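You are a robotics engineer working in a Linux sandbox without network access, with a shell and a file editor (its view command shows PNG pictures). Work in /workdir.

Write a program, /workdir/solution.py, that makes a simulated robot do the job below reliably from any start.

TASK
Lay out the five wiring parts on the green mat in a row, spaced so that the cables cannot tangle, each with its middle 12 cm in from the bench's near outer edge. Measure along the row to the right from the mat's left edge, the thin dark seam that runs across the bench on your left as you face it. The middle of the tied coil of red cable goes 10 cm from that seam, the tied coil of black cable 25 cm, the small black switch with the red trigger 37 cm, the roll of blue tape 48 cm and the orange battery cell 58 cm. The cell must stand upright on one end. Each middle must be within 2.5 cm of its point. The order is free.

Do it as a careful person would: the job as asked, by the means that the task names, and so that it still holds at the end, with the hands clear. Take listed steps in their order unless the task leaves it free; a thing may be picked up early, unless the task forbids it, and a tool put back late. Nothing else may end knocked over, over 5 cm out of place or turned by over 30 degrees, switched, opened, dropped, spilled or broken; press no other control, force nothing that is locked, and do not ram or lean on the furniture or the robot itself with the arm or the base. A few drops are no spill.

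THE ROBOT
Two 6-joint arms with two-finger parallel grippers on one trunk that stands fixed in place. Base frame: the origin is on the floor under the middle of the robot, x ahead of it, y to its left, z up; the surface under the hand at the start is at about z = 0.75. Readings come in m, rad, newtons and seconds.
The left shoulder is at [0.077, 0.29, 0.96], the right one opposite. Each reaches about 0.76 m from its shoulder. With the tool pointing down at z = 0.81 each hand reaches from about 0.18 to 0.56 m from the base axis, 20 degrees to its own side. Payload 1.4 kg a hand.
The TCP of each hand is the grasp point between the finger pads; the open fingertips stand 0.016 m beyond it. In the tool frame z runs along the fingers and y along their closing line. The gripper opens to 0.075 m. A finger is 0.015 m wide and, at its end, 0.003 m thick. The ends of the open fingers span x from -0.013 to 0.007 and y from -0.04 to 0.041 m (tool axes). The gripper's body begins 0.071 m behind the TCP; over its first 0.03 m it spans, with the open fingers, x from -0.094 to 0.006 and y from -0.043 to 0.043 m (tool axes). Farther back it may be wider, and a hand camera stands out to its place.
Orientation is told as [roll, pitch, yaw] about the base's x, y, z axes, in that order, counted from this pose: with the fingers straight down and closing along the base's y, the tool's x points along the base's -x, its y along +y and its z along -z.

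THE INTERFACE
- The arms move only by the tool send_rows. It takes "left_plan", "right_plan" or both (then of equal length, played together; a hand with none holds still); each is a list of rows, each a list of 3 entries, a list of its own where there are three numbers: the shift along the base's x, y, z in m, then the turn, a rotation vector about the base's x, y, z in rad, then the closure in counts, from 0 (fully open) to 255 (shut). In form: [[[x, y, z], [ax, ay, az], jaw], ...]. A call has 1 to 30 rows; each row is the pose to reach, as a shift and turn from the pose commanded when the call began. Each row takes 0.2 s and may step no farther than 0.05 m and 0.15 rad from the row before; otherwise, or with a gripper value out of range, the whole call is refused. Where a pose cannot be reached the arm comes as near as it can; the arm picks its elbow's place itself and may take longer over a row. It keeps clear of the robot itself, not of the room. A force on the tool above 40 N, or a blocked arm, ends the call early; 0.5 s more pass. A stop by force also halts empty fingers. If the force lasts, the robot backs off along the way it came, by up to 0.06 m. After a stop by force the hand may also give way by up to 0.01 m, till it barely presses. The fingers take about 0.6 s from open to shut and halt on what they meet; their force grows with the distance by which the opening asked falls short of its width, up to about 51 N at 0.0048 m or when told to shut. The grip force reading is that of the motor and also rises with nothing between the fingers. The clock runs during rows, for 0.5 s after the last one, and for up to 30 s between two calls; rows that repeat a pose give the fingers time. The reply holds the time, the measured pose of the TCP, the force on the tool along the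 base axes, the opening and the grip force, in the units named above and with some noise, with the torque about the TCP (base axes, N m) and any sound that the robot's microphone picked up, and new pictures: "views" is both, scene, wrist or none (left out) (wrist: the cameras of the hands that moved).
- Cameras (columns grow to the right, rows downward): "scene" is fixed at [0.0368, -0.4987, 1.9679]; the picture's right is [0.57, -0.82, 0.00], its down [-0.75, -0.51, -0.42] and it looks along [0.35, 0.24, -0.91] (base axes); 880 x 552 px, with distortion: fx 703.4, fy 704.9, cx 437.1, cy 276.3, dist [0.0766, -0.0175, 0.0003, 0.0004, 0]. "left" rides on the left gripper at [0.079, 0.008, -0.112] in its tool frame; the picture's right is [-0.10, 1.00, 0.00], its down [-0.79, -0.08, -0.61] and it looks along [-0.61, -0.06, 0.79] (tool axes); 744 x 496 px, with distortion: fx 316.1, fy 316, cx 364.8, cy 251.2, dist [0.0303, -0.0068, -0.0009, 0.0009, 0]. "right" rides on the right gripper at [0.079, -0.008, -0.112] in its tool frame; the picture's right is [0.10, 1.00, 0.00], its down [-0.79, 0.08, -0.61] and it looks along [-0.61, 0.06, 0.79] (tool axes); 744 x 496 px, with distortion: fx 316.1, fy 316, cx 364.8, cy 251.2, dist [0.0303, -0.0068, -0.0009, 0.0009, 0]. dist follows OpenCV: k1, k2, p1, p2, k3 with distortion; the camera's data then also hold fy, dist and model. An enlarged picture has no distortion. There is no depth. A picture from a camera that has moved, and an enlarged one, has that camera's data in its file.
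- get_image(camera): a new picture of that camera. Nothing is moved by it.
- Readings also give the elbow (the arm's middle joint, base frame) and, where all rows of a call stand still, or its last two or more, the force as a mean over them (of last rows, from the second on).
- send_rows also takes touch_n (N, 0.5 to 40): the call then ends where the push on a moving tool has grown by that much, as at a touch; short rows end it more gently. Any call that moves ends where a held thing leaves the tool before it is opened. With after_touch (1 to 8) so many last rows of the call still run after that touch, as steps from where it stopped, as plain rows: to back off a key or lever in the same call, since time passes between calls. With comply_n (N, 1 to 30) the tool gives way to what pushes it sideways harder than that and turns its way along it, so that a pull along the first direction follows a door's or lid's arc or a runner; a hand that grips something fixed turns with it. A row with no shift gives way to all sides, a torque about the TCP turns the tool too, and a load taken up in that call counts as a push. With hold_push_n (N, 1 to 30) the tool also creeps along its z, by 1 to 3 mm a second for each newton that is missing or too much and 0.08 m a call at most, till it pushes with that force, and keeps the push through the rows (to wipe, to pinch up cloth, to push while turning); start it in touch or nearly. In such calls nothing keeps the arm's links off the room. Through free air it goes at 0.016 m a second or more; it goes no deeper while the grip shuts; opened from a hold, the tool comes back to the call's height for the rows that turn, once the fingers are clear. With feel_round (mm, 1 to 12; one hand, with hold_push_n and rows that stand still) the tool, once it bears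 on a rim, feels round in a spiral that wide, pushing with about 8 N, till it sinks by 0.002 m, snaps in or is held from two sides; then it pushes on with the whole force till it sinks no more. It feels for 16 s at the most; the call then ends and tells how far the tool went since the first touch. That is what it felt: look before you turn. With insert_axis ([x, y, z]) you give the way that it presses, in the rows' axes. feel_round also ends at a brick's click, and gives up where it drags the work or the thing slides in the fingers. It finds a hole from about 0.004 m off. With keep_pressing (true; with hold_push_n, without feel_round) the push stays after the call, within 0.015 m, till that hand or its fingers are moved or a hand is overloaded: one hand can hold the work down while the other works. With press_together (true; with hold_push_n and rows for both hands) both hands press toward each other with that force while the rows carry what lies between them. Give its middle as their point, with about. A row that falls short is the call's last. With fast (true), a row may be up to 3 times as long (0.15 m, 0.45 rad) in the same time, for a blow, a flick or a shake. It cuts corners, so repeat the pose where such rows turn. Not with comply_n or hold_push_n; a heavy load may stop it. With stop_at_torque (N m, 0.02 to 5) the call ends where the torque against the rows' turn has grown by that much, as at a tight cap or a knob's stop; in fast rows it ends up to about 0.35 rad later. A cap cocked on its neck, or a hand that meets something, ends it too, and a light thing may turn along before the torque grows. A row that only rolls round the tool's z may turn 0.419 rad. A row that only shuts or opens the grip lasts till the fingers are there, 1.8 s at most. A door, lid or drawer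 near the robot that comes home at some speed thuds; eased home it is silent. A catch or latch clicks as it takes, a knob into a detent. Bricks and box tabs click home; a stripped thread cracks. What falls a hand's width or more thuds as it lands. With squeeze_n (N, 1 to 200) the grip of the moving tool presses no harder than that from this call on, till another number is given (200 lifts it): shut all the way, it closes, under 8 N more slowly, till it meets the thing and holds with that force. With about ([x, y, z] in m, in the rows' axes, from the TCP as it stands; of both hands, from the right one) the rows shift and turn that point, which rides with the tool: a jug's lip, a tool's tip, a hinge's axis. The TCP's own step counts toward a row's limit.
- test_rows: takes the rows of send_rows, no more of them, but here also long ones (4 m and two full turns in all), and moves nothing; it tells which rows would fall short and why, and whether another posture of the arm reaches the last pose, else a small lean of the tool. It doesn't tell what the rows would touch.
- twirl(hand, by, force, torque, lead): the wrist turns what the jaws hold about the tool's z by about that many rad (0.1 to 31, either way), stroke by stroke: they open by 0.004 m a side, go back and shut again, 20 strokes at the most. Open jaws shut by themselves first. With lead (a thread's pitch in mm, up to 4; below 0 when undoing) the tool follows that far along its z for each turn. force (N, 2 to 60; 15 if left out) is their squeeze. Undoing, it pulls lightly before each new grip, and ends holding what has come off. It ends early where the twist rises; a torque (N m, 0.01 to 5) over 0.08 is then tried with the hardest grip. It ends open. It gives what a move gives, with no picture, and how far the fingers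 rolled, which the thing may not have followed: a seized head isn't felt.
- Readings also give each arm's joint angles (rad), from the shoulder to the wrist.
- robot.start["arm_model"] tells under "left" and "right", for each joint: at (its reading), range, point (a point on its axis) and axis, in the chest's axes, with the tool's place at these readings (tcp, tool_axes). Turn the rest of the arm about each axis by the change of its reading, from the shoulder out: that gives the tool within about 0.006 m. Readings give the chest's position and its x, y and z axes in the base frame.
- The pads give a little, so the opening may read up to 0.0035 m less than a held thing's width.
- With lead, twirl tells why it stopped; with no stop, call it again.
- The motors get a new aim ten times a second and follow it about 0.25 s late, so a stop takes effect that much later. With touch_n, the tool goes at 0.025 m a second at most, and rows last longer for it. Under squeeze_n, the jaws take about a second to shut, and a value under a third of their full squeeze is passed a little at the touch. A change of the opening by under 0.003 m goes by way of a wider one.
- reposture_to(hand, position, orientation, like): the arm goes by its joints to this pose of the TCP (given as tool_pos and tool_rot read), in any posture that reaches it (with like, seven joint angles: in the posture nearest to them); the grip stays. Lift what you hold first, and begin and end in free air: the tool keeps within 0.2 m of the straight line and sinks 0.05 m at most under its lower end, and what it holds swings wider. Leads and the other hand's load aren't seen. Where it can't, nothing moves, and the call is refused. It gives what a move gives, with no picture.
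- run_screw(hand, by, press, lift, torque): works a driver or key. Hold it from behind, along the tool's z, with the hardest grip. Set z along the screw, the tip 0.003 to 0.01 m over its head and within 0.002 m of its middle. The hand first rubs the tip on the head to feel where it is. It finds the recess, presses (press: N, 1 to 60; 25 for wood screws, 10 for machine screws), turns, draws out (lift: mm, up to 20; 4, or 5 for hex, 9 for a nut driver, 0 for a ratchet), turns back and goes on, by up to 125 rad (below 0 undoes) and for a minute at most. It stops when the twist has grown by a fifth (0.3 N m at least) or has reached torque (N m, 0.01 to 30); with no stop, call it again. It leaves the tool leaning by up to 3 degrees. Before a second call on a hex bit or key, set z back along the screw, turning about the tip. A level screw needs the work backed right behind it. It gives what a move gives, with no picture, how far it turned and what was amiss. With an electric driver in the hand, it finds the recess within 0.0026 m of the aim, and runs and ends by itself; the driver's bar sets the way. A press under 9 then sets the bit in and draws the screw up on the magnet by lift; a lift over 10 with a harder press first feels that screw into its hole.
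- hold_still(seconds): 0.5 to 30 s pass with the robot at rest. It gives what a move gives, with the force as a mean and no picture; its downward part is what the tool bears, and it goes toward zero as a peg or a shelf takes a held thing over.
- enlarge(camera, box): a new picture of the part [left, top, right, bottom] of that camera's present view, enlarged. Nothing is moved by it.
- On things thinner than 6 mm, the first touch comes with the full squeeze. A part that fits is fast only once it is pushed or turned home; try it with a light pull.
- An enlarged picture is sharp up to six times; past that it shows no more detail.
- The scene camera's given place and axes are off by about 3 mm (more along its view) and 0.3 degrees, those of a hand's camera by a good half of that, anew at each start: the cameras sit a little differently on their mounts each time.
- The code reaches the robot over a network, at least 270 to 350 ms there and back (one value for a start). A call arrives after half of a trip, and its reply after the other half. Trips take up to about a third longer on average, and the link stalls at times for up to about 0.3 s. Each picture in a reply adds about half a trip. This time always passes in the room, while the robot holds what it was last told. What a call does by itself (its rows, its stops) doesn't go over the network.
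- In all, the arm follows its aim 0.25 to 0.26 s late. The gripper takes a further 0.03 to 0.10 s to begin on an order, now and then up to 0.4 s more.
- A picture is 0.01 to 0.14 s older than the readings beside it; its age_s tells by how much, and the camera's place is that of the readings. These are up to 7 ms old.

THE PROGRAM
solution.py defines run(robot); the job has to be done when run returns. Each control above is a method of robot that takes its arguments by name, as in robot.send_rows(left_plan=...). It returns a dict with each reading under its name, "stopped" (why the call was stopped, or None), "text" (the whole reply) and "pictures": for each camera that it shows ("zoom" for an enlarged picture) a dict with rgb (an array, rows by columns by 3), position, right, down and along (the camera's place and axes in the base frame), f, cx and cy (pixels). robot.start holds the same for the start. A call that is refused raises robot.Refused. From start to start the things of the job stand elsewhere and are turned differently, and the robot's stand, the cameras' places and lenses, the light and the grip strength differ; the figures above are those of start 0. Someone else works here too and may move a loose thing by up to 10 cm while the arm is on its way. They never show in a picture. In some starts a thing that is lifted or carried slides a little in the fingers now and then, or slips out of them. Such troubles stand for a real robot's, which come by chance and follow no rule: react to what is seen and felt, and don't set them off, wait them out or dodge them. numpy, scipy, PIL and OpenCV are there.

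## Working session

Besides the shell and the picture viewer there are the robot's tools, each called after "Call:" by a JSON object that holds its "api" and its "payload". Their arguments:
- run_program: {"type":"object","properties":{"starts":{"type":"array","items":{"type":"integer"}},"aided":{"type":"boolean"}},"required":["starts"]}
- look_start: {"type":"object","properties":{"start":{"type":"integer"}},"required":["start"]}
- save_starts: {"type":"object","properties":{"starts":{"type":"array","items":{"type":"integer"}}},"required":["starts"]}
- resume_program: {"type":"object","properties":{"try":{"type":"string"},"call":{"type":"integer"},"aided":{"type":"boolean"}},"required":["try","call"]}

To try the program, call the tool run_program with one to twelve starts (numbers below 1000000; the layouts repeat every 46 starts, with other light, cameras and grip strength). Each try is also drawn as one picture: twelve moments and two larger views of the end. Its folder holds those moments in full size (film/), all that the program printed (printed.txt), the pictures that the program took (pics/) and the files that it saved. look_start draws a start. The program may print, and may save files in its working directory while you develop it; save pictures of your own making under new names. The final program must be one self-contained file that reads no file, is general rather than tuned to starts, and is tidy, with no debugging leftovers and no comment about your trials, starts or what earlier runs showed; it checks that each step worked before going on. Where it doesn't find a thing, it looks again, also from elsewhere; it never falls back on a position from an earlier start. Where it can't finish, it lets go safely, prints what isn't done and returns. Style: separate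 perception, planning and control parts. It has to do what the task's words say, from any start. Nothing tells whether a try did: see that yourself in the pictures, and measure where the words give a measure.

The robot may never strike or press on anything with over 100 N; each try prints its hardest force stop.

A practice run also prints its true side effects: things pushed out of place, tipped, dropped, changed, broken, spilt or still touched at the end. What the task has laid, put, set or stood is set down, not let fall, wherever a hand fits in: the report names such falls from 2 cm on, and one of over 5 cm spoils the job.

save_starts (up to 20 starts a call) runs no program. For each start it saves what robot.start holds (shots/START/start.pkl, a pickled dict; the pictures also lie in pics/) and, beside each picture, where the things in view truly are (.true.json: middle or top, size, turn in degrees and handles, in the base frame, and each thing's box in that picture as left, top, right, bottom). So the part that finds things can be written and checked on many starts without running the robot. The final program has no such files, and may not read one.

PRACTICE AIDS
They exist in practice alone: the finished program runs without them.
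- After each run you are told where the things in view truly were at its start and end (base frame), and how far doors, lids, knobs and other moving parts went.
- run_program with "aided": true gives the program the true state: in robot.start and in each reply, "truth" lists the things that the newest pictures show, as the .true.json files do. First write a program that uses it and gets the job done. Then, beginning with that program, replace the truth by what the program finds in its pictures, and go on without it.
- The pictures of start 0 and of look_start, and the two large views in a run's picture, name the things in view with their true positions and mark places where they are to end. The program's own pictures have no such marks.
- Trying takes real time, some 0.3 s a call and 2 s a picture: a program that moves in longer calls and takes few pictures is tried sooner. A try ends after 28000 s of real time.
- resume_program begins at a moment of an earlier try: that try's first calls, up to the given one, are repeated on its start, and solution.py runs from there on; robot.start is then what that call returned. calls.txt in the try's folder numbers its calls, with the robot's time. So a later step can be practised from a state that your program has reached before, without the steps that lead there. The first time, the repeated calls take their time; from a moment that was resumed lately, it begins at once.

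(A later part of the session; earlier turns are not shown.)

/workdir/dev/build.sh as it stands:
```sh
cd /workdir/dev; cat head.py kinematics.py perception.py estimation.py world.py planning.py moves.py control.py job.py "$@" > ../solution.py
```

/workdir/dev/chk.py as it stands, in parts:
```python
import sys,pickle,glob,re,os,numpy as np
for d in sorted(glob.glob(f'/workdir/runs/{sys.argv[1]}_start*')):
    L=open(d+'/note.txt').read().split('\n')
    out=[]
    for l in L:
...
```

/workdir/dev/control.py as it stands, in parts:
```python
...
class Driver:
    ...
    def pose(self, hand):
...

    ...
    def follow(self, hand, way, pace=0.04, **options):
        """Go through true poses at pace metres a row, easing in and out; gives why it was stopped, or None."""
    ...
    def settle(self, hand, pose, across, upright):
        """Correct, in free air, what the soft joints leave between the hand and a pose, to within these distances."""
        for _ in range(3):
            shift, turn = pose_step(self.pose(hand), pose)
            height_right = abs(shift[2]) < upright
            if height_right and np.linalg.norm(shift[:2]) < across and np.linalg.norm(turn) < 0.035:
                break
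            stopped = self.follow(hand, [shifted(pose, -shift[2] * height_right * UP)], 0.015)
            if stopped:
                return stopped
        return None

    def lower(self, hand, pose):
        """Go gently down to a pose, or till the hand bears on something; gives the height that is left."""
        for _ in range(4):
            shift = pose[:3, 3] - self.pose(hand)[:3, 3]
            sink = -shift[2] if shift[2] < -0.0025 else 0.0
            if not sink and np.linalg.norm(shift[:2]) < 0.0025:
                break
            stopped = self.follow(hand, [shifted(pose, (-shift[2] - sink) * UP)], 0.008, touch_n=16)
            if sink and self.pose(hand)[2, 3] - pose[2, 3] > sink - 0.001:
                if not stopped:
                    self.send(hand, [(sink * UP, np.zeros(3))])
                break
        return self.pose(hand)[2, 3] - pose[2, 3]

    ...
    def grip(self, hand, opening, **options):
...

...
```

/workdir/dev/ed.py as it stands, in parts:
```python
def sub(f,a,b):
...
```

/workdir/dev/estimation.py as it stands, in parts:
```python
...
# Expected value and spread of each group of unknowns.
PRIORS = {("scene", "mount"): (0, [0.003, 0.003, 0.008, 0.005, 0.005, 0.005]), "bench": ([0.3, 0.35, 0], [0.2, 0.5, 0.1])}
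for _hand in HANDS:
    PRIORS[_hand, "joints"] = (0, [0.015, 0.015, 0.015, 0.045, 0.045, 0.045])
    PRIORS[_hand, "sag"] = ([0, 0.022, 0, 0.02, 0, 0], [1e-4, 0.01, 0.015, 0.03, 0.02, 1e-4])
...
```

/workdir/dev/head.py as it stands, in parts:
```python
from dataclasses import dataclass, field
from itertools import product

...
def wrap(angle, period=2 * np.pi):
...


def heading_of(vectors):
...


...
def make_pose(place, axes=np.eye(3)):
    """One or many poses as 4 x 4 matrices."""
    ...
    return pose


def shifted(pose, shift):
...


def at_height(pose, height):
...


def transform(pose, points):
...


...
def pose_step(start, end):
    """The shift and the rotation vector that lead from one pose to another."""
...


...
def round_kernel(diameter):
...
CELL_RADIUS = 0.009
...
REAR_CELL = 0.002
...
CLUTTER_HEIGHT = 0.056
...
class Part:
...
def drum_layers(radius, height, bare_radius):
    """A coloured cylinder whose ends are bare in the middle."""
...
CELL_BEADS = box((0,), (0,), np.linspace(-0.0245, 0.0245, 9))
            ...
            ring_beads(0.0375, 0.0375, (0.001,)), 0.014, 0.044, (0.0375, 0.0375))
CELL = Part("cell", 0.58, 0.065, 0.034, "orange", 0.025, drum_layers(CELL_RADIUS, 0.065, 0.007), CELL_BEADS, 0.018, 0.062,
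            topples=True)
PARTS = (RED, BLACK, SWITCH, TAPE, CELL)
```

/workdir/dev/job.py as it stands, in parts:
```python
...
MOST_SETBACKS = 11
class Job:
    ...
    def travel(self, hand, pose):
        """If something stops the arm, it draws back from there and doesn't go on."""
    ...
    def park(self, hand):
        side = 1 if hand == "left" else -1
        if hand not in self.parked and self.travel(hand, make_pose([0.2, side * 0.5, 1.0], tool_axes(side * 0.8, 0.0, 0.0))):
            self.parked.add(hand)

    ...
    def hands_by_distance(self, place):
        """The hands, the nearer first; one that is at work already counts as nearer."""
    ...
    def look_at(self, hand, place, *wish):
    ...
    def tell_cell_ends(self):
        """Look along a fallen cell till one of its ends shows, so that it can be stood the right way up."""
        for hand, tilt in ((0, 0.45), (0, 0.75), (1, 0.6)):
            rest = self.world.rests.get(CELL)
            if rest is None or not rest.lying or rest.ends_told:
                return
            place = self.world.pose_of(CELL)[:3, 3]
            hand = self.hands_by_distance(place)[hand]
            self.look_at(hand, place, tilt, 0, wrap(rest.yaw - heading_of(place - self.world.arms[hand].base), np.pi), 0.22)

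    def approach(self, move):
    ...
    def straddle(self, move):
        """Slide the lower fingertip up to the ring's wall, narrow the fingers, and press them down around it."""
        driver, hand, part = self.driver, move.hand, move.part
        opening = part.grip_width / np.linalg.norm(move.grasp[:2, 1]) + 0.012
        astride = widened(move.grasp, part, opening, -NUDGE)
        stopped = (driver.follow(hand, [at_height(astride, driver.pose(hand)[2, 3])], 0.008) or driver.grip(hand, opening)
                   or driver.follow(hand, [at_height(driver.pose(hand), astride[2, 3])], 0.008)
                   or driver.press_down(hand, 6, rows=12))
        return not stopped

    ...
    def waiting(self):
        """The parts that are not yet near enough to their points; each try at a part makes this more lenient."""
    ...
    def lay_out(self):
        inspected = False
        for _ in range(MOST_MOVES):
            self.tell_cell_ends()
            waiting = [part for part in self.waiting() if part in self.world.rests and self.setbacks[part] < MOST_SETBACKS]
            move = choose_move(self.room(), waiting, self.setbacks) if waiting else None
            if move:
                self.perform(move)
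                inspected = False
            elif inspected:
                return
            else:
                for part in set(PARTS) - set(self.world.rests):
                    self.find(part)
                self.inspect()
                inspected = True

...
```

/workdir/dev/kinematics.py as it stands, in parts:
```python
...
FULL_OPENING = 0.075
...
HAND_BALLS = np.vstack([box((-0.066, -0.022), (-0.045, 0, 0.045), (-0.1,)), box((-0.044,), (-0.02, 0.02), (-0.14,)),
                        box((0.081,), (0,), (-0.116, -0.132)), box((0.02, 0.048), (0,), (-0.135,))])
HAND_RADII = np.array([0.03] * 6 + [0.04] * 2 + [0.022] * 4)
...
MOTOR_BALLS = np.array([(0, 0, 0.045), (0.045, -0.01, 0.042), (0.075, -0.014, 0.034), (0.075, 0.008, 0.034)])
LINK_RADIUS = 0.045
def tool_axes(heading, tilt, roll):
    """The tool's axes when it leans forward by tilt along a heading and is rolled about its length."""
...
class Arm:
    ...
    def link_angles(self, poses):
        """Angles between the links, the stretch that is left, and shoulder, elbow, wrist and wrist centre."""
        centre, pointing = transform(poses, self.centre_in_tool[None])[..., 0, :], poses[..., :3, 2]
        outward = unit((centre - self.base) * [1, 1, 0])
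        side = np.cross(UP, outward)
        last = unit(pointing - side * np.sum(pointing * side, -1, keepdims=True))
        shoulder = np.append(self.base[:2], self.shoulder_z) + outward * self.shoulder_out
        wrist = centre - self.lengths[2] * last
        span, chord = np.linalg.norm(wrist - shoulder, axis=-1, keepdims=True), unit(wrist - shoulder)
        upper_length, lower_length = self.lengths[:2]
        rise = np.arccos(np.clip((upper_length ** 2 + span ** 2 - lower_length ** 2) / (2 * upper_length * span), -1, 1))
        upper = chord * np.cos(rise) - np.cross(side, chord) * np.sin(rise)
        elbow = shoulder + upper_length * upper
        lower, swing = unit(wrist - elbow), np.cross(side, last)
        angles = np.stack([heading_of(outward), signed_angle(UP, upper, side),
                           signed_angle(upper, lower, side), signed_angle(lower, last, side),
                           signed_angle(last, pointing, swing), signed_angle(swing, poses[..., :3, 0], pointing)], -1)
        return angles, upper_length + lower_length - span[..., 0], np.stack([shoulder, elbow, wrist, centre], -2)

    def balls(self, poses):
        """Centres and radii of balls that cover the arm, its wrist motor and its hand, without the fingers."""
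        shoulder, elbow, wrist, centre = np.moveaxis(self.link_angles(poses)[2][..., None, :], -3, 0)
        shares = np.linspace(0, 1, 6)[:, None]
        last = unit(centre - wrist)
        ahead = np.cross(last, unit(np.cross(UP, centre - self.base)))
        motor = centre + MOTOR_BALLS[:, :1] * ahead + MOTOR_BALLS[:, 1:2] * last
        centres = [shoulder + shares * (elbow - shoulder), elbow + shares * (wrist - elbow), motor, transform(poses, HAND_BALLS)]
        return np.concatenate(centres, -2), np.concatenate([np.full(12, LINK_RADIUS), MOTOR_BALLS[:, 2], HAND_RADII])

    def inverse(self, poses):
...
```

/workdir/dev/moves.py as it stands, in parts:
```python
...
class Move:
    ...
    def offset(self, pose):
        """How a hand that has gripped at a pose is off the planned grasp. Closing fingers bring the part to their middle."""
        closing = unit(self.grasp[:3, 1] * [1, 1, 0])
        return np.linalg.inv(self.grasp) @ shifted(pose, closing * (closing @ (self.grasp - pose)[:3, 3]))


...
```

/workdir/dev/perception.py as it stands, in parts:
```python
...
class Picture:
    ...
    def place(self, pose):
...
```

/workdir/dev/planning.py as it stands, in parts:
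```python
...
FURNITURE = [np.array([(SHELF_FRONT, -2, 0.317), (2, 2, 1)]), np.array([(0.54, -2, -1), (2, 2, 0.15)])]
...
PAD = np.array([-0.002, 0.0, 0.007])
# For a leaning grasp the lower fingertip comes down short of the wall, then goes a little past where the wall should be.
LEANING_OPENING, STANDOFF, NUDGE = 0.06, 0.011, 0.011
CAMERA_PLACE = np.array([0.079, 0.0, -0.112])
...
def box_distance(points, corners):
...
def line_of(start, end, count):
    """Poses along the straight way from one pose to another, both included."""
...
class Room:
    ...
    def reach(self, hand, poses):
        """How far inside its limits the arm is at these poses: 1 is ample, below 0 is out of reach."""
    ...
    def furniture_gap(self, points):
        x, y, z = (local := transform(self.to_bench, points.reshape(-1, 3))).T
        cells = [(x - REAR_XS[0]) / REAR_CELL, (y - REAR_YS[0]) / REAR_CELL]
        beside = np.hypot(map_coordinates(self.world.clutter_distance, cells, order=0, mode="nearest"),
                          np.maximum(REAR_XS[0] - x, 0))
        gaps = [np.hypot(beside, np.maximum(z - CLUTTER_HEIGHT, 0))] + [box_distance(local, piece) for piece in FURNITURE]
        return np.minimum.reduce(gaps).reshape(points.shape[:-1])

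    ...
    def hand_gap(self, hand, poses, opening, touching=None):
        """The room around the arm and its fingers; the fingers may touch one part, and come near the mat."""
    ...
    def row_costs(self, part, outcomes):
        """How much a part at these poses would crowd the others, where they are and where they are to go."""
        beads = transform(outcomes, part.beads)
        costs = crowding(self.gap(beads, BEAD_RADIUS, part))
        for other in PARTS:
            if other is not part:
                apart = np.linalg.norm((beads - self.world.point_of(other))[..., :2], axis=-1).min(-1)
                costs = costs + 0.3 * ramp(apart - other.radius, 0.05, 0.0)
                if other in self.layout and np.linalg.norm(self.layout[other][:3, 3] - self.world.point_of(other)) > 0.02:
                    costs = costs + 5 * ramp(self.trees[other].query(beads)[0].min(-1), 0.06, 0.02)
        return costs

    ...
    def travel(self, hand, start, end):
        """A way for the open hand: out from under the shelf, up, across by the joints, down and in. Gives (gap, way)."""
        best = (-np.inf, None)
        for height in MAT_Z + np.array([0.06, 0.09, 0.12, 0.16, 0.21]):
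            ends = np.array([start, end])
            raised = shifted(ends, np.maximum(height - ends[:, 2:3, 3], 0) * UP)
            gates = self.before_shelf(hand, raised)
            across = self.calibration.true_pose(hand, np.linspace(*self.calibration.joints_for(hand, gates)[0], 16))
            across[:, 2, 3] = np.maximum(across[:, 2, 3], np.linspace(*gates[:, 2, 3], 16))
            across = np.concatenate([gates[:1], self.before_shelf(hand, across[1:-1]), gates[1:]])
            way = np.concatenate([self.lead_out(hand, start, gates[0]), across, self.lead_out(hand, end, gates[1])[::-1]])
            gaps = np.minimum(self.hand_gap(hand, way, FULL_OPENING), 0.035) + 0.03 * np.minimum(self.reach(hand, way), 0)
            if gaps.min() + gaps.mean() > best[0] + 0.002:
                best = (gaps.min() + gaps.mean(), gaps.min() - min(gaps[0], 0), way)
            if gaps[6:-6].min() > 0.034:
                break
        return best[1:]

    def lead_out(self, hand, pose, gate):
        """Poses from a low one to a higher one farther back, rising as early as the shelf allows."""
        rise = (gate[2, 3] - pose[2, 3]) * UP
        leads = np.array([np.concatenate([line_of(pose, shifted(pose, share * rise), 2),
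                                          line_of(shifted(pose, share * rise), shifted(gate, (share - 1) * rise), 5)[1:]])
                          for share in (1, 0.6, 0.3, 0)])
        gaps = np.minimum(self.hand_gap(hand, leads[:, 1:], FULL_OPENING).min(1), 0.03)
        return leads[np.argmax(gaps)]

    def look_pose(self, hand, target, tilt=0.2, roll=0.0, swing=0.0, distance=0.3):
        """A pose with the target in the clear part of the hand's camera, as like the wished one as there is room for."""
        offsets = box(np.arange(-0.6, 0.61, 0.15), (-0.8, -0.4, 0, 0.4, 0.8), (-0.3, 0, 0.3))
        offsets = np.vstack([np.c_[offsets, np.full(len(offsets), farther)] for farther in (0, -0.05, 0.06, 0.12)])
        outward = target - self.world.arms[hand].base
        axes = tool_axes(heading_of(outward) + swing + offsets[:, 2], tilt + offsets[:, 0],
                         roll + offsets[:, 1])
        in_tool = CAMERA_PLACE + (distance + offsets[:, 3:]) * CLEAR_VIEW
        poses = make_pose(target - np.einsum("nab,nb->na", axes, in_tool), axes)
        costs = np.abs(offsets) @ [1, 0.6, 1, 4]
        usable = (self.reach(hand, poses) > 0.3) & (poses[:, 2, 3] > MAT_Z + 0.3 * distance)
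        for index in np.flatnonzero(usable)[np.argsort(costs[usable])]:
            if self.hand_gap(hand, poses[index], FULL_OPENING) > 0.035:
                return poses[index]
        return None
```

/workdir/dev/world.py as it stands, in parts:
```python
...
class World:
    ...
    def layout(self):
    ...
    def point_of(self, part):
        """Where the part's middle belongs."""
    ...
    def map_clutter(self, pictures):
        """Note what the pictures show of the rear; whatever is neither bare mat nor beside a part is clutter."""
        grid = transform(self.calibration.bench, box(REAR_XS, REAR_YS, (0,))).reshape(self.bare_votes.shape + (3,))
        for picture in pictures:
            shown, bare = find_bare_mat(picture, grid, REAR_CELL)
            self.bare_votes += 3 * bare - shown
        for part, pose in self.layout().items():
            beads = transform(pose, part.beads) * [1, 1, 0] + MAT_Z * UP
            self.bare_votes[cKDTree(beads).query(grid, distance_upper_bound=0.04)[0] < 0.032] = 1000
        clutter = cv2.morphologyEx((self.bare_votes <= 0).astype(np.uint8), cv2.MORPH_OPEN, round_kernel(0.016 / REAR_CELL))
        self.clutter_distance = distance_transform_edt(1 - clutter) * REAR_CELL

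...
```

```bash
cd /workdir/dev; mkdir -p bak5; cp head.py kinematics.py perception.py estimation.py world.py planning.py moves.py control.py job.py bak5/; cat > /tmp/tidy.py <<'EOF'
from ed import *
sub('head.py','from dataclasses import dataclass, field\n','''"""Lay out five wiring parts in a row on the green mat.

The hand cameras survey the bench, and one fit to all their pictures gives the arms' errors, the bench's place and
the parts. Then one part after another is looked at, gripped, carried low, set down and looked at again, till each
is at its point.
"""

from dataclasses import dataclass
''')
sub('head.py','''CELL = Part("cell", 0.58, 0.065, 0.034, "orange", 0.025, drum_layers(CELL_RADIUS, 0.065, 0.007), CELL_BEADS, 0.018, 0.062,
            topples=True)''','''CELL = Part("cell", 0.58, 0.065, 0.034, "orange", 0.025, drum_layers(CELL_RADIUS, 0.065, 0.007),
            CELL_BEADS, 0.018, 0.062, topples=True)''')
sub('kinematics.py','''        rise = np.arccos(np.clip((upper_length ** 2 + span ** 2 - lower_length ** 2) / (2 * upper_length * span), -1, 1))
''','''        cosine = (upper_length ** 2 + span ** 2 - lower_length ** 2) / (2 * upper_length * span)
        rise = np.arccos(np.clip(cosine, -1, 1))
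''')
sub('kinematics.py','''        centres = [shoulder + shares * (elbow - shoulder), elbow + shares * (wrist - elbow), motor, transform(poses, HAND_BALLS)]
        return np.concatenate(centres, -2), np.concatenate([np.full(12, LINK_RADIUS), MOTOR_BALLS[:, 2], HAND_RADII])
''','''        upper, lower = shoulder + shares * (elbow - shoulder), elbow + shares * (wrist - elbow)
        centres = np.concatenate([upper, lower, motor, transform(poses, HAND_BALLS)], -2)
        return centres, np.concatenate([np.full(2 * len(shares), LINK_RADIUS), MOTOR_BALLS[:, 2], HAND_RADII])
''')
sub('estimation.py','''PRIORS = {("scene", "mount"): (0, [0.003, 0.003, 0.008, 0.005, 0.005, 0.005]), "bench": ([0.3, 0.35, 0], [0.2, 0.5, 0.1])}
''','''PRIORS = {("scene", "mount"): (0, [0.003, 0.003, 0.008, 0.005, 0.005, 0.005]),
          "bench": ([0.3, 0.35, 0], [0.2, 0.5, 0.1])}
''')
sub('world.py','''        clutter = cv2.morphologyEx((self.bare_votes <= 0).astype(np.uint8), cv2.MORPH_OPEN, round_kernel(0.016 / REAR_CELL))
''','''        doubtful = (self.bare_votes <= 0).astype(np.uint8)
        clutter = cv2.morphologyEx(doubtful, cv2.MORPH_OPEN, round_kernel(0.016 / REAR_CELL))
''')
sub('planning.py','''# For a leaning grasp the lower fingertip comes down short of the wall, then goes a little past where the wall should be.
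''','''# In a leaning grasp the lower fingertip comes down short of the wall, then goes a little past the wall's place.
''')
sub('planning.py','''        gaps = [np.hypot(beside, np.maximum(z - CLUTTER_HEIGHT, 0))] + [box_distance(local, piece) for piece in FURNITURE]
''','''        gaps = [box_distance(local, piece) for piece in FURNITURE]
        gaps.append(np.hypot(beside, np.maximum(z - CLUTTER_HEIGHT, 0)))
''')
sub('planning.py','''                apart = np.linalg.norm((beads - self.world.point_of(other))[..., :2], axis=-1).min(-1)
''','''                point = self.world.point_of(other)
                apart = np.linalg.norm((beads - point)[..., :2], axis=-1).min(-1)
''')
sub('planning.py','''self.layout[other][:3, 3] - self.world.point_of(other)) > 0.02''','''self.layout[other][:3, 3] - point) > 0.02''')
sub('planning.py','''"""A way for the open hand: out from under the shelf, up, across by the joints, down and in. Gives (gap, way)."""''','''"""(gap, way) for the open hand: out from under the shelf, up, across by the joints, down and in."""''')
sub('planning.py','''            way = np.concatenate([self.lead_out(hand, start, gates[0]), across, self.lead_out(hand, end, gates[1])[::-1]])
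            gaps = np.minimum(self.hand_gap(hand, way, FULL_OPENING), 0.035) + 0.03 * np.minimum(self.reach(hand, way), 0)
''','''            out, back_in = self.lead_out(hand, start, gates[0]), self.lead_out(hand, end, gates[1])[::-1]
            way = np.concatenate([out, across, back_in])
            gaps = np.minimum(self.hand_gap(hand, way, FULL_OPENING), 0.035)
            gaps += 0.03 * np.minimum(self.reach(hand, way), 0)
''')
sub('planning.py','''        leads = np.array([np.concatenate([line_of(pose, shifted(pose, share * rise), 2),
                                          line_of(shifted(pose, share * rise), shifted(gate, (share - 1) * rise), 5)[1:]])
                          for share in (1, 0.6, 0.3, 0)])
''','''        leads = np.array([[pose, *line_of(shifted(pose, share * rise), shifted(gate, (share - 1) * rise), 5)]
                          for share in (1, 0.6, 0.3, 0)])
''')
sub('planning.py','''"""A pose with the target in the clear part of the hand's camera, as like the wished one as there is room for."""''','''"""A pose with the target clear in the hand's camera, as like the wished one as there is room for."""''')
sub('planning.py','''        axes = tool_axes(heading_of(outward) + swing + offsets[:, 2], tilt + offsets[:, 0],
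                         roll + offsets[:, 1])
''','''        axes = tool_axes(heading_of(outward) + swing + offsets[:, 2], tilt + offsets[:, 0], roll + offsets[:, 1])
''')
sub('moves.py','''"""How a hand that has gripped at a pose is off the planned grasp. Closing fingers bring the part to their middle."""''','''"""How a hand that has gripped at a pose is off the planned grasp; closing fingers centre the part."""''')
sub('job.py','''        if hand not in self.parked and self.travel(hand, make_pose([0.2, side * 0.5, 1.0], tool_axes(side * 0.8, 0.0, 0.0))):
''','''        aside = make_pose([0.2, side * 0.5, 1.0], tool_axes(side * 0.8, 0.0, 0.0))
        if hand not in self.parked and self.travel(hand, aside):
''')
sub('job.py','''        for hand, tilt in ((0, 0.45), (0, 0.75), (1, 0.6)):''','''        for rank, tilt in ((0, 0.45), (0, 0.75), (1, 0.6)):''')
sub('job.py','''            hand = self.hands_by_distance(place)[hand]
            self.look_at(hand, place, tilt, 0, wrap(rest.yaw - heading_of(place - self.world.arms[hand].base), np.pi), 0.22)
''','''            hand = self.hands_by_distance(place)[rank]
            swing = wrap(rest.yaw - heading_of(place - self.world.arms[hand].base), np.pi)
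            self.look_at(hand, place, tilt, 0, swing, 0.22)
''')
sub('job.py','''        stopped = (driver.follow(hand, [at_height(astride, driver.pose(hand)[2, 3])], 0.008) or driver.grip(hand, opening)
''','''        stopped = (driver.follow(hand, [at_height(astride, driver.pose(hand)[2, 3])], 0.008)
                   or driver.grip(hand, opening)
''')
sub('job.py','''            waiting = [part for part in self.waiting() if part in self.world.rests and self.setbacks[part] < MOST_SETBACKS]
''','''            waiting = [part for part in self.waiting()
                       if part in self.world.rests and self.setbacks[part] < MOST_SETBACKS]
''')
sub('control.py','''        for _ in range(3):
            shift, turn = pose_step(self.pose(hand), pose)''','''        for _ in range(4):
            shift, turn = pose_step(self.pose(hand), pose)''')
EOF
PYTHONPATH=. python3 /tmp/tidy.py; awk 'length>120 {print FILENAME":"FNR": "length}' head.py kinematics.py perception.py estimation.py world.py planning.py moves.py control.py job.py; sh build.sh; python3 - <<'EOF'
import ast,re
src=open('../solution.py').read()
t=ast.parse(src)
names=[]
for n in ast.walk(t):
    if isinstance(n,(ast.FunctionDef,ast.ClassDef)): names.append(n.name)
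    elif isinstance(n,ast.Assign):
        for x in n.targets:
            for y in ast.walk(x):
                if isinstance(y,ast.Name): names.append(y.id)
                if isinstance(y,ast.Attribute): names.append(y.attr)
    elif isinstance(n,(ast.Import,ast.ImportFrom)):
        names+= [a.asname or a.name for a in n.names]
    elif isinstance(n,ast.AnnAssign): names.append(n.target.id)
for n in sorted(set(names)):
    if len(re.findall(r'\b'+n+r'\b',src))<2: print('unused',n)
print(len(src.split('\n')))
EOF
cat pl4.py
```

```text
unused run
unused setdiff1d
1721
from pl import *
def simulate(w,log=None):
    sb=dict.fromkeys(PARTS,0); out=[]
    for k in range(14):
        waiting=[p for p in PARTS if w.miss(p)>.011]
        if not waiting: return out
        m=choose_move(Room(w,w.layout()),waiting,sb)
        if m is None: return out+['STUCK']
        room=Room(w,w.layout()); side=1 if m.hand=='left' else -1; park=make_pose([0.2, side * 0.5, 1.0], tool_axes(side * 0.8, 0.0, 0.0)); g=room.travel(m.hand,park,room.hover(m.hand,m.grasp))[0]
        w.expect(m.part,m.outcome); w.map_clutter([]); sb[m.part]+=1
        out.append('%s%s:%s%.1f'%(m.part.name[:2],'~%d'%abs(np.degrees(np.arcsin(m.grasp[2,1])))*m.leaning+'>'*(w.miss(m.part)>.011),m.hand[0],m.cost)+('' if g>.02 else '(g%d)'%(g*1000)))
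    return out+['LOOP']
if __name__=='__main__':
  for s in range(20):
    t=time.time(); print(s,*simulate(world_of(s)),'%.0fs'%(time.time()-t),flush=True)
```

```bash
cd /workdir/dev; timeout 500 python3 pl4.py 2>&1 | tail -22; sh build.sh dbg.py; python3 -c "exec(open('../solution.py').read()); print('ok')"
```

```text
0 sw:r0.6 re:l1.0 ce:r0.4 ta:r1.4 bl:r2.2 3s
1 sw:r0.5 re:l1.0 ce:r1.1 ta:r2.4 bl~38:l3.1 4s
2 sw:r0.5 re:l1.0 ta:r1.4 bl~22:r1.7 ce:r2.1 8s
3 sw:r0.7 re:l1.0 ce:r0.4 ta:r1.9 bl~29:l2.5 5s
4 sw:r0.6 re:l1.0 ce:r0.4 ta:r1.6 bl~28:l2.3 4s
5 sw:r0.5 re:l1.1 ta:r1.4 ce:r1.3 bl~28:l2.2 11s
6 sw:r0.5 re:l1.0 ta:r1.4 bl:l2.2 ce:r2.1 7s
7 re:l1.0 ce:r0.9 sw:r0.4 ta:r1.9 bl~48:l4.5 7s
8 sw:r0.5 re:l1.0 ce:r0.8 ta:r2.0 bl~24:l2.0 5s
9 re:l1.0 ce:r0.4 sw:r0.9 ta:r2.0 bl~29:l2.6 3s
10 re:l1.0 bl~29:r2.5 sw:r3.4 ce:r0.6 ta:r1.8 13s
11 sw:r0.5 re:l1.0 ta:r1.4 ce:r1.9 bl~38:l3.5 5s
12 sw:r0.8 re:l1.1 ce:r0.4 ta:r1.7 bl~34:l3.1 6s
13 sw:l0.6 re:l1.0 ce:r0.4 ta:r1.4 bl~24:l2.1 7s
14 sw:r0.6 re:l1.0 ce:r0.4 ta:r1.4 bl:l1.4 4s
15 re:l1.0 sw:r1.0 ce:r0.4 ta:r1.6 bl~38:l3.5 8s
16 sw:r0.6 re:l1.0 ce:r1.6 bl~44:l3.9 ta~29:r4.0 17s
17 re:l1.0 ce:r0.4 bl:r1.4 sw:r1.3 ta~38:r4.7 7s
18 sw:r0.5 ta:r1.4 ce:r1.3 re:l1.3 bl~22:l2.0 7s
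19 re:l1.0 bl:l1.9 sw:r3.2 ce:r0.4 ta:r1.7 3s
ok
```

Call:
{"api": "run_program", "payload": {"starts": [7,191,16,154,11,61,1,17], "aided": true}}

```text
start 7: the program ran to its end; ended at 287 s after 138 calls; force stops 0; side effects: none; picture: runs/028_start7/film.png
truly, at the start (base frame, m): trigger switch middle [0.368, -0.141, 0.759], turned 13.0 degrees; yellow line second back mat top [0.55, -0.266, 0.75], turned 90.0 degrees; lithium cell middle [0.364, -0.081, 0.782], turned -91.0 degrees; tied cable hank middle [0.511, 0.279, 0.765], turned 90.0 degrees; tied cable hank middle [0.746, 0.045, 0.765], turned 90.0 degrees; masking tape middle [0.587, -0.007, 0.76], turned 29.0 degrees; switch trigger middle [0.399, -0.13, 0.759], slid to -0.0 (shut 0.0, open 0.007)
truly, at the end (base frame, m): trigger switch middle [0.422, -0.052, 0.759], turned 14.0 degrees; yellow line second back mat top [0.55, -0.266, 0.75], turned 90.0 degrees; lithium cell middle [0.428, -0.26, 0.782], turned -91.0 degrees; tied cable hank middle [0.421, 0.211, 0.765], turned 87.0 degrees; tied cable hank middle [0.422, 0.055, 0.765], turned 41.0 degrees; masking tape middle [0.419, -0.171, 0.76], turned 32.0 degrees; green harness wire middle [0.435, 0.505, 0.752]
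truly, parts that move: switch trigger slides from 0 (shut) to 7 (open) mm: -0 at the start, -0 to -0 on the way, -0 at the end
All five parts are at their points.

start 191: the program ran to its end; ended at 298 s after 148 calls; force stops 1, the hardest at 40 N; side effects: none; picture: runs/028_start191/film.png
truly, at the start (base frame, m): trigger switch middle [0.368, -0.141, 0.759], turned 13.0 degrees; yellow line second back mat top [0.55, -0.266, 0.75], turned 90.0 degrees; lithium cell middle [0.364, -0.081, 0.782], turned -91.0 degrees; tied cable hank middle [0.511, 0.279, 0.765], turned 90.0 degrees; tied cable hank middle [0.746, 0.045, 0.765], turned 90.0 degrees; masking tape middle [0.587, -0.007, 0.76], turned 29.0 degrees; switch trigger middle [0.399, -0.13, 0.759], slid to -0.0 (shut 0.0, open 0.007); green harness wire middle [0.561, 0.415, 0.752]; green harness wire middle [0.435, 0.505, 0.752]; controller board middle [0.69, 0.279, 0.795], turned 95.0 degrees
truly, at the end (base frame, m): trigger switch middle [0.421, -0.052, 0.759], turned -2.0 degrees; yellow line second back mat top [0.55, -0.266, 0.75], turned 90.0 degrees; lithium cell middle [0.424, -0.263, 0.782], turned -94.0 degrees; tied cable hank middle [0.425, 0.209, 0.765], turned 87.0 degrees; tied cable hank middle [0.434, 0.054, 0.765], turned 75.0 degrees; masking tape middle [0.422, -0.164, 0.76], turned 44.0 degrees; green harness wire middle [0.435, 0.505, 0.752]; green harness wire middle [0.561, 0.415, 0.752]
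truly, parts that move: switch trigger slides from 0 (shut) to 7 (open) mm: -0 at the start, -0 to -0 on the way, -0 at the end
All five parts are at their points.

start 16: the program ran to its end; ended at 287 s after 143 calls; force stops 0; side effects: none; picture: runs/028_start16/film.png
truly, at the start (base frame, m): trigger switch middle [0.528, -0.042, 0.759], turned 172.0 degrees; yellow line second back mat top [0.6, -0.216, 0.75], turned 90.0 degrees; lithium cell middle [0.585, 0.098, 0.782], turned 95.0 degrees; tied cable hank middle [0.589, 0.348, 0.765], turned 90.0 degrees; tied cable hank middle [0.758, 0.126, 0.765], turned 90.0 degrees; masking tape middle [0.702, -0.115, 0.76], turned -125.0 degrees; switch trigger middle [0.495, -0.04, 0.759], slid to -0.0 (shut 0.0, open 0.007)
truly, at the end (base frame, m): trigger switch middle [0.474, -0.003, 0.759], turned 179.0 degrees; yellow line second back mat top [0.6, -0.216, 0.75], turned 90.0 degrees; lithium cell middle [0.468, -0.214, 0.782], turned 95.0 degrees; tied cable hank middle [0.474, 0.263, 0.765], turned 79.0 degrees; tied cable hank middle [0.477, 0.109, 0.765], turned 46.0 degrees; masking tape middle [0.467, -0.116, 0.76], turned -136.0 degrees; green harness wire middle [0.485, 0.555, 0.752]
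truly, parts that move: switch trigger slides from 0 (shut) to 7 (open) mm: -0 at the start, -0 to -0 on the way, -0 at the end
All five parts are at their points.

start 154: the program ran to its end; ended at 278 s after 139 calls; force stops 1, the hardest at 40 N; side effects: none; picture: runs/028_start154/film.png
truly, at the start (base frame, m): trigger switch middle [0.528, -0.042, 0.759], turned 172.0 degrees; yellow line second back mat top [0.6, -0.216, 0.75], turned 90.0 degrees; lithium cell middle [0.585, 0.098, 0.782], turned 95.0 degrees; tied cable hank middle [0.589, 0.348, 0.765], turned 90.0 degrees; tied cable hank middle [0.758, 0.126, 0.765], turned 90.0 degrees; masking tape middle [0.702, -0.115, 0.76], turned -125.0 degrees; switch trigger middle [0.495, -0.04, 0.759], slid to -0.0 (shut 0.0, open 0.007); green harness wire middle [0.485, 0.555, 0.752]; green harness wire middle [0.611, 0.465, 0.752]
truly, at the end (base frame, m): trigger switch middle [0.472, 0.002, 0.759], turned -180.0 degrees; yellow line second back mat top [0.6, -0.216, 0.75], turned 90.0 degrees; lithium cell middle [0.469, -0.21, 0.782], turned 97.0 degrees; tied cable hank middle [0.473, 0.265, 0.765], turned 93.0 degrees; tied cable hank middle [0.485, 0.105, 0.765], turned 74.0 degrees; masking tape middle [0.472, -0.112, 0.76], turned -132.0 degrees; green harness wire middle [0.485, 0.555, 0.752]
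truly, parts that move: switch trigger slides from 0 (shut) to 7 (open) mm: -0 at the start, -0 to -0 on the way, -0 at the end
All five parts are at their points.

start 11: the program ran to its end; ended at 283 s after 143 calls; force stops 0; side effects: none; picture: runs/028_start11/film.png
truly, at the start (base frame, m): trigger switch middle [0.433, -0.412, 0.759], turned 153.0 degrees; yellow line second back mat top [0.55, -0.266, 0.75], turned 90.0 degrees; lithium cell middle [0.322, -0.079, 0.782], turned 115.0 degrees; tied cable hank middle [0.478, 0.165, 0.765], turned 90.0 degrees; tied cable hank middle [0.702, 0.0, 0.765], turned 90.0 degrees; masking tape middle [0.571, -0.324, 0.76], turned 92.0 degrees; switch trigger middle [0.402, -0.4, 0.759], slid to -0.0 (shut 0.0, open 0.007)
truly, at the end (base frame, m): trigger switch middle [0.425, -0.056, 0.759], turned 133.0 degrees; yellow line second back mat top [0.55, -0.266, 0.75], turned 90.0 degrees; lithium cell middle [0.425, -0.264, 0.782], turned 116.0 degrees; tied cable hank middle [0.423, 0.206, 0.765], turned 89.0 degrees; tied cable hank middle [0.427, 0.07, 0.765], turned 117.0 degrees; masking tape middle [0.422, -0.166, 0.76], turned 94.0 degrees; green harness wire middle [0.435, 0.504, 0.752]; green harness wire middle [0.561, 0.415, 0.752]
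truly, parts that move: switch trigger slides from 0 (shut) to 7 (open) mm: -0 at the start, -0 to -0 on the way, -0 at the end
All five parts are at their points.

start 61: the program ran to its end; ended at 244 s after 121 calls; force stops 0; side effects: none; picture: runs/028_start61/film.png
truly, at the start (base frame, m): trigger switch middle [0.298, -0.276, 0.759], turned 101.0 degrees; yellow line second back mat top [0.5, -0.316, 0.75], turned 90.0 degrees; lithium cell middle [0.431, -0.134, 0.782], turned -143.0 degrees; tied cable hank middle [0.497, 0.172, 0.765], turned 90.0 degrees; tied cable hank middle [0.707, 0.034, 0.765], turned 90.0 degrees; masking tape middle [0.634, -0.155, 0.76], turned 7.0 degrees; switch trigger middle [0.289, -0.244, 0.759], slid to -0.0 (shut 0.0, open 0.007)
truly, at the end (base frame, m): trigger switch middle [0.37, -0.107, 0.759], turned 163.0 degrees; yellow line second back mat top [0.5, -0.316, 0.75], turned 90.0 degrees; lithium cell middle [0.376, -0.321, 0.782], turned -143.0 degrees; tied cable hank middle [0.376, 0.156, 0.765], turned 88.0 degrees; tied cable hank middle [0.374, 0.012, 0.765], turned 83.0 degrees; masking tape middle [0.37, -0.222, 0.76], turned -1.0 degrees; green harness wire middle [0.526, 0.519, 0.752]; green harness wire middle [0.511, 0.365, 0.752]
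truly, parts that move: switch trigger slides from 0 (shut) to 7 (open) mm: -0 at the start, -0 to -0 on the way, -0 at the end
All five parts are at their points.

start 1: the program ran to its end; ended at 294 s after 150 calls; force stops 0; side effects: none; picture: runs/028_start1/film.png
truly, at the start (base frame, m): trigger switch middle [0.384, -0.369, 0.759], turned 48.0 degrees; yellow line second back mat top [0.55, -0.266, 0.75], turned 90.0 degrees; lithium cell middle [0.356, 0.125, 0.782], turned 65.0 degrees; tied cable hank middle [0.512, 0.234, 0.765], turned 90.0 degrees; tied cable hank middle [0.726, 0.107, 0.765], turned 90.0 degrees; masking tape middle [0.697, -0.181, 0.76], turned -56.0 degrees; switch trigger middle [0.404, -0.342, 0.759], slid to -0.0 (shut 0.0, open 0.007)
truly, at the end (base frame, m): trigger switch middle [0.43, -0.052, 0.759], turned 29.0 degrees; yellow line second back mat top [0.55, -0.266, 0.75], turned 90.0 degrees; lithium cell middle [0.423, -0.263, 0.782], turned 66.0 degrees; tied cable hank middle [0.421, 0.213, 0.765], turned 88.0 degrees; tied cable hank middle [0.427, 0.06, 0.765], turned 80.0 degrees; masking tape middle [0.424, -0.156, 0.76], turned -44.0 degrees; green harness wire middle [0.435, 0.504, 0.752]; green harness wire middle [0.561, 0.415, 0.752]
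truly, parts that move: switch trigger slides from 0 (shut) to 7 (open) mm: -0 at the start, -0 to -0 on the way, -0 at the end
All five parts are at their points.

start 17: the program ran to its end; ended at 324 s after 165 calls; force stops 0; side effects: none; picture: runs/028_start17/film.png
truly, at the start (base frame, m): trigger switch middle [0.418, -0.426, 0.759], turned 163.0 degrees; yellow line second back mat top [0.6, -0.266, 0.75], turned 90.0 degrees; lithium cell middle [0.401, 0.039, 0.782], turned 163.0 degrees; tied cable hank middle [0.544, 0.168, 0.765], turned 90.0 degrees; tied cable hank middle [0.553, -0.081, 0.765], turned 90.0 degrees; masking tape middle [0.757, -0.215, 0.76], turned -72.0 degrees; switch trigger middle [0.386, -0.419, 0.759], slid to -0.0 (shut 0.0, open 0.007)
truly, at the end (base frame, m): trigger switch middle [0.474, -0.054, 0.759], turned 179.0 degrees; yellow line second back mat top [0.6, -0.266, 0.75], turned 90.0 degrees; lithium cell middle [0.474, -0.263, 0.782], turned 164.0 degrees; tied cable hank middle [0.473, 0.213, 0.765], turned 119.0 degrees; tied cable hank middle [0.472, 0.064, 0.765], turned 2.0 degrees; masking tape middle [0.479, -0.161, 0.76], turned -61.0 degrees; green harness wire middle [0.485, 0.504, 0.752]
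truly, parts that move: switch trigger slides from 0 (shut) to 7 (open) mm: -0 at the start, -0 to -0 on the way, -0 at the end
All five parts are at their points.
```

```bash
cd /workdir; python3 dev/chk.py 028; grep -n -B6 -A6 'limit at' runs/028_start191/note.txt runs/028_start154/note.txt | cut -c1-230
```

```text
028_start1 swi:8 red:3 cel:3 ~-36 bla:9 [FIND tape] tap:80 tap:11
028_start11 [slip] [CARRY False] swi:289 red:8 cel:6 tap:4 ~34 [DESCEND False] bla:286 swi:8 ~36 bla:11
028_start154 swi:10 red:3 cel:2 tap:4 ~-44 [40N] [DESCEND False] bla:298 ~-46 bla:17
028_start16 swi:8 red:6 cel:2 tap:3 ~-44 bla:16 bla:7
028_start17 red:6 cel:4 bla:4 swi:6 red:2 ~-36 tap:15 tap:10
028_start191 red:8 cel:5 swi:4 tap:3 ~-44 [DESCEND False] bla:325 ~-44 [40N] [DESCEND False] bla:325 ~-44 bla:14
028_start61 red:8 swi:4 cel:6 tap:4 ~-38 bla:4
028_start7 red:4 cel:8 swi:5 tap:3 ~-42 bla:16 bla:7
runs/028_start191/note.txt-128-   send l 4 d [ -0.   3. -32.] err [-0.4  0.9  0.5] deg 0.8 at [0.708 0.048 0.82 ] F [-3.2, 0.2, 0.6] w 0.0598 0.1  
runs/028_start191/note.txt-129-   send l 6 d [  0.  -1. -34.] err [2.6 1.  3.4] deg 0.2 at [0.711 0.049 0.79 ] F [-5.1, 1.3, 1.7] w 0.0598 0.0 touch_n 
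runs/028_start191/note.txt-130-   send l 1 d [-3. -2. -3.] err [ 1.4  2.1 -1.9] deg 0.4 at [0.71  0.048 0.784] F [0.2, 0.7, 2.5] w 0.0598 0.1 touch_n 
runs/028_start191/note.txt-131-   send l 3 d [12. -1.  0.] err [-1.6 -2.   0.9] deg 0.4 at [0.72  0.046 0.785] F [-11.0, 3.3, 2.5] w 0.0598 0.1  
runs/028_start191/note.txt-132-   send l 2 d [0. 0. 0.] err [-0.7  0.1 -3.7] deg 0.6 at [0.719 0.046 0.782] F [3.5, -1.1, -0.1] w 0.0358 0.0  
runs/028_start191/note.txt-133-   send l 1 d [ 0.  0. -4.] err [ 0.3 -0.   3.3] deg 0.1 at [0.72  0.046 0.781] F [-5.8, 2.0, 2.1] w 0.0358 0.1  
runs/028_start191/note.txt:134:   send l 12 d [0. 0. 0.] err [ 1.6 -0.7 -9.6] deg 0.4 at [0.721 0.045 0.772] F [5.1, -1.5, -0.1] w 0.0358 0.0 hold_push_n insert_axis STOP 9 (left hand): F passed its limit at 40 N (the readings are
runs/028_start191/note.txt-135-DESCEND False [14.8 -2.  -1.6]
runs/028_start191/note.txt-136-   send l 2 d [0. 0. 0.] err [ 1.4 -0.4  1.9] deg 0.5 at [0.722 0.044 0.773] F [0.1, 0.2, 0.2] w 0.0397 0.1  
runs/028_start191/note.txt-137-   send l 4 d [-0.  0. 33.] err [ -3.8   0.8 -15.2] deg 1.3 at [0.718 0.046 0.79 ] F [-4.3, 1.3, -0.4] w 0.0397 0.1  
runs/028_start191/note.txt-138-   send l 3 d [ 4. -1. 16.] err [-1.1  0.4 -0.2] deg 0.6 at [0.721 0.045 0.807] F [-3.9, 1.5, 0.0] w 0.0397 0.2  
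runs/028_start191/note.txt-139-   send l 3 d [-24.  -0.  26.] err [2.2 1.9 2.5] deg 0.2 at [0.699 0.047 0.836] F [14.1, -4.4, -2.0] w 0.0746 0.0  
runs/028_start191/note.txt-140-  look left bla[743  45]e[-10   0] #25
--
runs/028_start154/note.txt-117-APPROACHED black coil left LEAN cost 4.0 tilt 45 lean -44 lift 25 grasp [0.72  0.128 0.774] to [0.47  0.115]
runs/028_start154/note.txt-118-   send l 5 d [ -1.   2. -38.] err [ 0.5 -1.2 -0.2] deg 0.1 at [0.722 0.126 0.818] F [-14.8, 2.7, 2.1] w 0.0597 0.1  
runs/028_start154/note.txt-119-   send l 6 d [  0.   2. -32.] err [-1.3  0.6 -3.5] deg 0.6 at [0.721 0.129 0.784] F [-4.9, 1.1, 2.0] w 0.0597 0.0 touch_n 
runs/028_start154/note.txt-120-   send l 3 d [14. -0.  0.] err [-0.3  0.2  0.2] deg 0.7 at [0.735 0.129 0.782] F [-8.8, 2.3, 2.5] w 0.0597 0.0  
runs/028_start154/note.txt-121-   send l 2 d [0. 0. 0.] err [-0.2 -0.1 -1.1] deg 0.7 at [0.734 0.129 0.782] F [2.9, -1.1, 0.3] w 0.0357 0.1  
runs/028_start154/note.txt-122-   send l 1 d [-0. -0. -4.] err [0.3 0.  3.5] deg 0.1 at [0.735 0.128 0.782] F [-8.6, 1.3, 2.9] w 0.0357 0.3  
runs/028_start154/note.txt:123:   send l 12 d [0. 0. 0.] err [ 2.5 -2.4 -8.3] deg 1.1 at [0.737 0.127 0.773] F [-1.1, 0.3, 1.0] w 0.0353 0.0 hold_push_n insert_axis STOP 8 (left hand): F passed its limit at 40 N (the readings are 
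runs/028_start154/note.txt-124-DESCEND False [17.  -0.5 -0.8]
runs/028_start154/note.txt-125-   send l 2 d [0. 0. 0.] err [1.2 0.3 1.5] deg 0.6 at [0.738 0.127 0.774] F [4.1, -0.5, 0.1] w 0.0395 0.1  
runs/028_start154/note.txt-126-   send l 4 d [-0.  0. 33.] err [ -2.7   0.5 -13.6] deg 1.1 at [0.736 0.127 0.794] F [-4.0, 0.5, -0.4] w 0.0395 0.1  
runs/028_start154/note.txt-127-   send l 1 d [ 3. -0. 14.] err [-1.6  0.  -5.3] deg 0.8 at [0.737 0.127 0.802] F [4.1, -2.0, -2.9] w 0.0395 0.1  
runs/028_start154/note.txt-128-   send l 3 d [-24.  -0.  32.] err [2.7 2.1 5.3] deg 0.3 at [0.716 0.129 0.841] F [12.6, -2.3, -2.4] w 0.0745 0.0  
runs/028_start154/note.txt-129-  look left bla[768 126]e[-1  0] #23
```

```bash
cd /workdir; sed -n 112,127p runs/028_start191/note.txt | cut -c1-230; echo; grep -n -B8 -A8 'DESCEND False' runs/028_start11/note.txt | cut -c1-230; grep -h "limit at" runs/028_start154/calls.txt | cut -c1-600 | head -3
```

```text
  look left bla[743  45]e[-3  0] #22
APPROACHED black coil left LEAN cost 4.1 tilt 45 lean -44 lift 25 grasp [0.706 0.048 0.774] to [0.418 0.064]
   send l 4 d [ -1.   6. -24.] err [1.3 0.4 3.9] deg 0.5 at [0.71  0.049 0.823] F [-2.9, 0.2, 1.7] w 0.0595 0.2  
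   send l 6 d [ -1.  -1. -37.] err [-2.9  1.8  9.1] deg 1.1 at [0.706 0.05  0.796] F [-2.2, 0.4, -1.1] w 0.0595 0.1 touch_n STOP 4 (left hand): F changed by as much as was asked; the commanded p
   send l 3 d [  2.  -2. -10.] err [-1.1 -0.3 13.1] deg 0.9 at [0.707 0.049 0.799] F [-1.3, 0.6, 0.8] w 0.0595 0.1 touch_n STOP 3 (left hand): F changed by as much as was asked; the commanded p
DESCEND False [ 0.9  0.8 25.5]
   send l 2 d [0. 0. 0.] err [-1.   0.5 -1.6] deg 0.2 at [0.706 0.049 0.797] F [0.9, -0.3, -0.7] w 0.0397 0.0  
   send l 4 d [-0.  0. 33.] err [ -2.8   1.1 -16.5] deg 1.1 at [0.703 0.05  0.814] F [-1.3, -0.3, -1.6] w 0.0397 0.1  
   send l 3 d [ 3. -1. 16.] err [ 0.8 -0.9  3.6] deg 0.3 at [0.708 0.049 0.834] F [-6.8, 2.8, -1.7] w 0.0397 0.0  
   send l 1 d [-2.  0. -3.] err [0.9 1.  2.5] deg 0.1 at [0.707 0.049 0.833] F [14.7, -6.3, -1.8] w 0.0746 0.1  
  look left bla[743  45]e[-3  0] #23
PERFORMED black coil miss 0.325
CHOSE black coil left LEAN cost 4.1 tilt 45 lean -44 lift 25 grasp [0.706 0.048 0.774] to [0.418 0.064] 0.1s
   send l 6 d [ 2. -1.  4.] err [ 0.4 -3.5 15.2] deg 1.9 at [0.709 0.044 0.852] F [-15.9, 5.9, 0.8] w 0.0746 0.0  
  look left bla[743  45]e[-3  0] #24
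APPROACHED black coil left LEAN cost 4.1 tilt 45 lean -44 lift 25 grasp [0.706 0.047 0.774] to [0.418 0.063]

105-CHOSE black coil right LEAN cost 3.1 tilt 35 lean 34 lift 25 grasp [ 0.664 -0.002  0.773] to [0.419 0.066] 1.1s
106-   send r 27 d [282. 166.  16.] err [1.8 3.  9.2] deg 0.3 at [0.671 0.001 0.842] F [-14.2, -5.4, -0.4] w 0.0748 0.0  
107-  look right bla[698   2]e[-4  2] #22
108-APPROACHED black coil right LEAN cost 3.1 tilt 35 lean 34 lift 25 grasp [ 0.663 -0.002  0.773] to [0.419 0.065]
109-   send r 4 d [ -1.  -3. -24.] err [ -3.6   0.3 -12.8] deg 1.4 at [ 0.665 -0.001  0.805] F [8.3, 4.1, 0.2] w 0.0598 0.1  
110-   send r 1 d [ 4. -1. 12.] err [-1.5 -0.9 -7.9] deg 0.7 at [ 0.668 -0.004  0.81 ] F [-5.4, -2.4, -0.2] w 0.0598 0.0  
111-   send r 5 d [  1.   2. -26.] err [ 5.7  1.  27.8] deg 2.0 at [ 0.675 -0.     0.81 ] F [-0.1, 0.2, 2.0] w 0.0598 0.1 touch_n 
112-   send r 1 d [ 0.  0. 26.] err [ -3.8  -1.7 -22.7] deg 1.7 at [ 0.671 -0.002  0.814] F [-3.2, -0.2, -1.3] w 0.0598 0.1  
113:DESCEND False [ 7.3  0.2 41.5]
114-   send r 2 d [0. 0. 0.] err [1.6 0.1 3.5] deg 0.6 at [ 0.673 -0.002  0.819] F [4.6, 2.1, -1.4] w 0.0398 0.0  
115-   send r 4 d [-1. -0. 33.] err [-0.7  0.  -7.2] deg 0.3 at [ 0.671 -0.001  0.844] F [-1.2, -0.5, -2.4] w 0.0398 0.0  
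116-   send r 3 d [-24.  -1.  16.] err [ 1.1 -3.1  3.3] deg 0.2 at [ 0.648 -0.005  0.863] F [9.7, 5.0, 0.4] w 0.0748 0.0  
117-  look right bla[698   2]e[-4  2] #23
118-PERFORMED black coil miss 0.286
119-CHOSE switch right  cost 2.0 tilt 5 lean 0 lift 25 grasp [ 0.431 -0.339  0.77 ] to [ 0.418 -0.055] 1.2s
120-   send r 14 d [-211. -343.  -49.] err [ 4.   3.1 18.5] deg 1.6 at [ 0.436 -0.337  0.849] F [0.5, -0.1, 1.9] w 0.0748 0.2  
121-  look right swi[ 434 -340]e[-2  4] cel[ 422 -262]e[-3  2] #24
```

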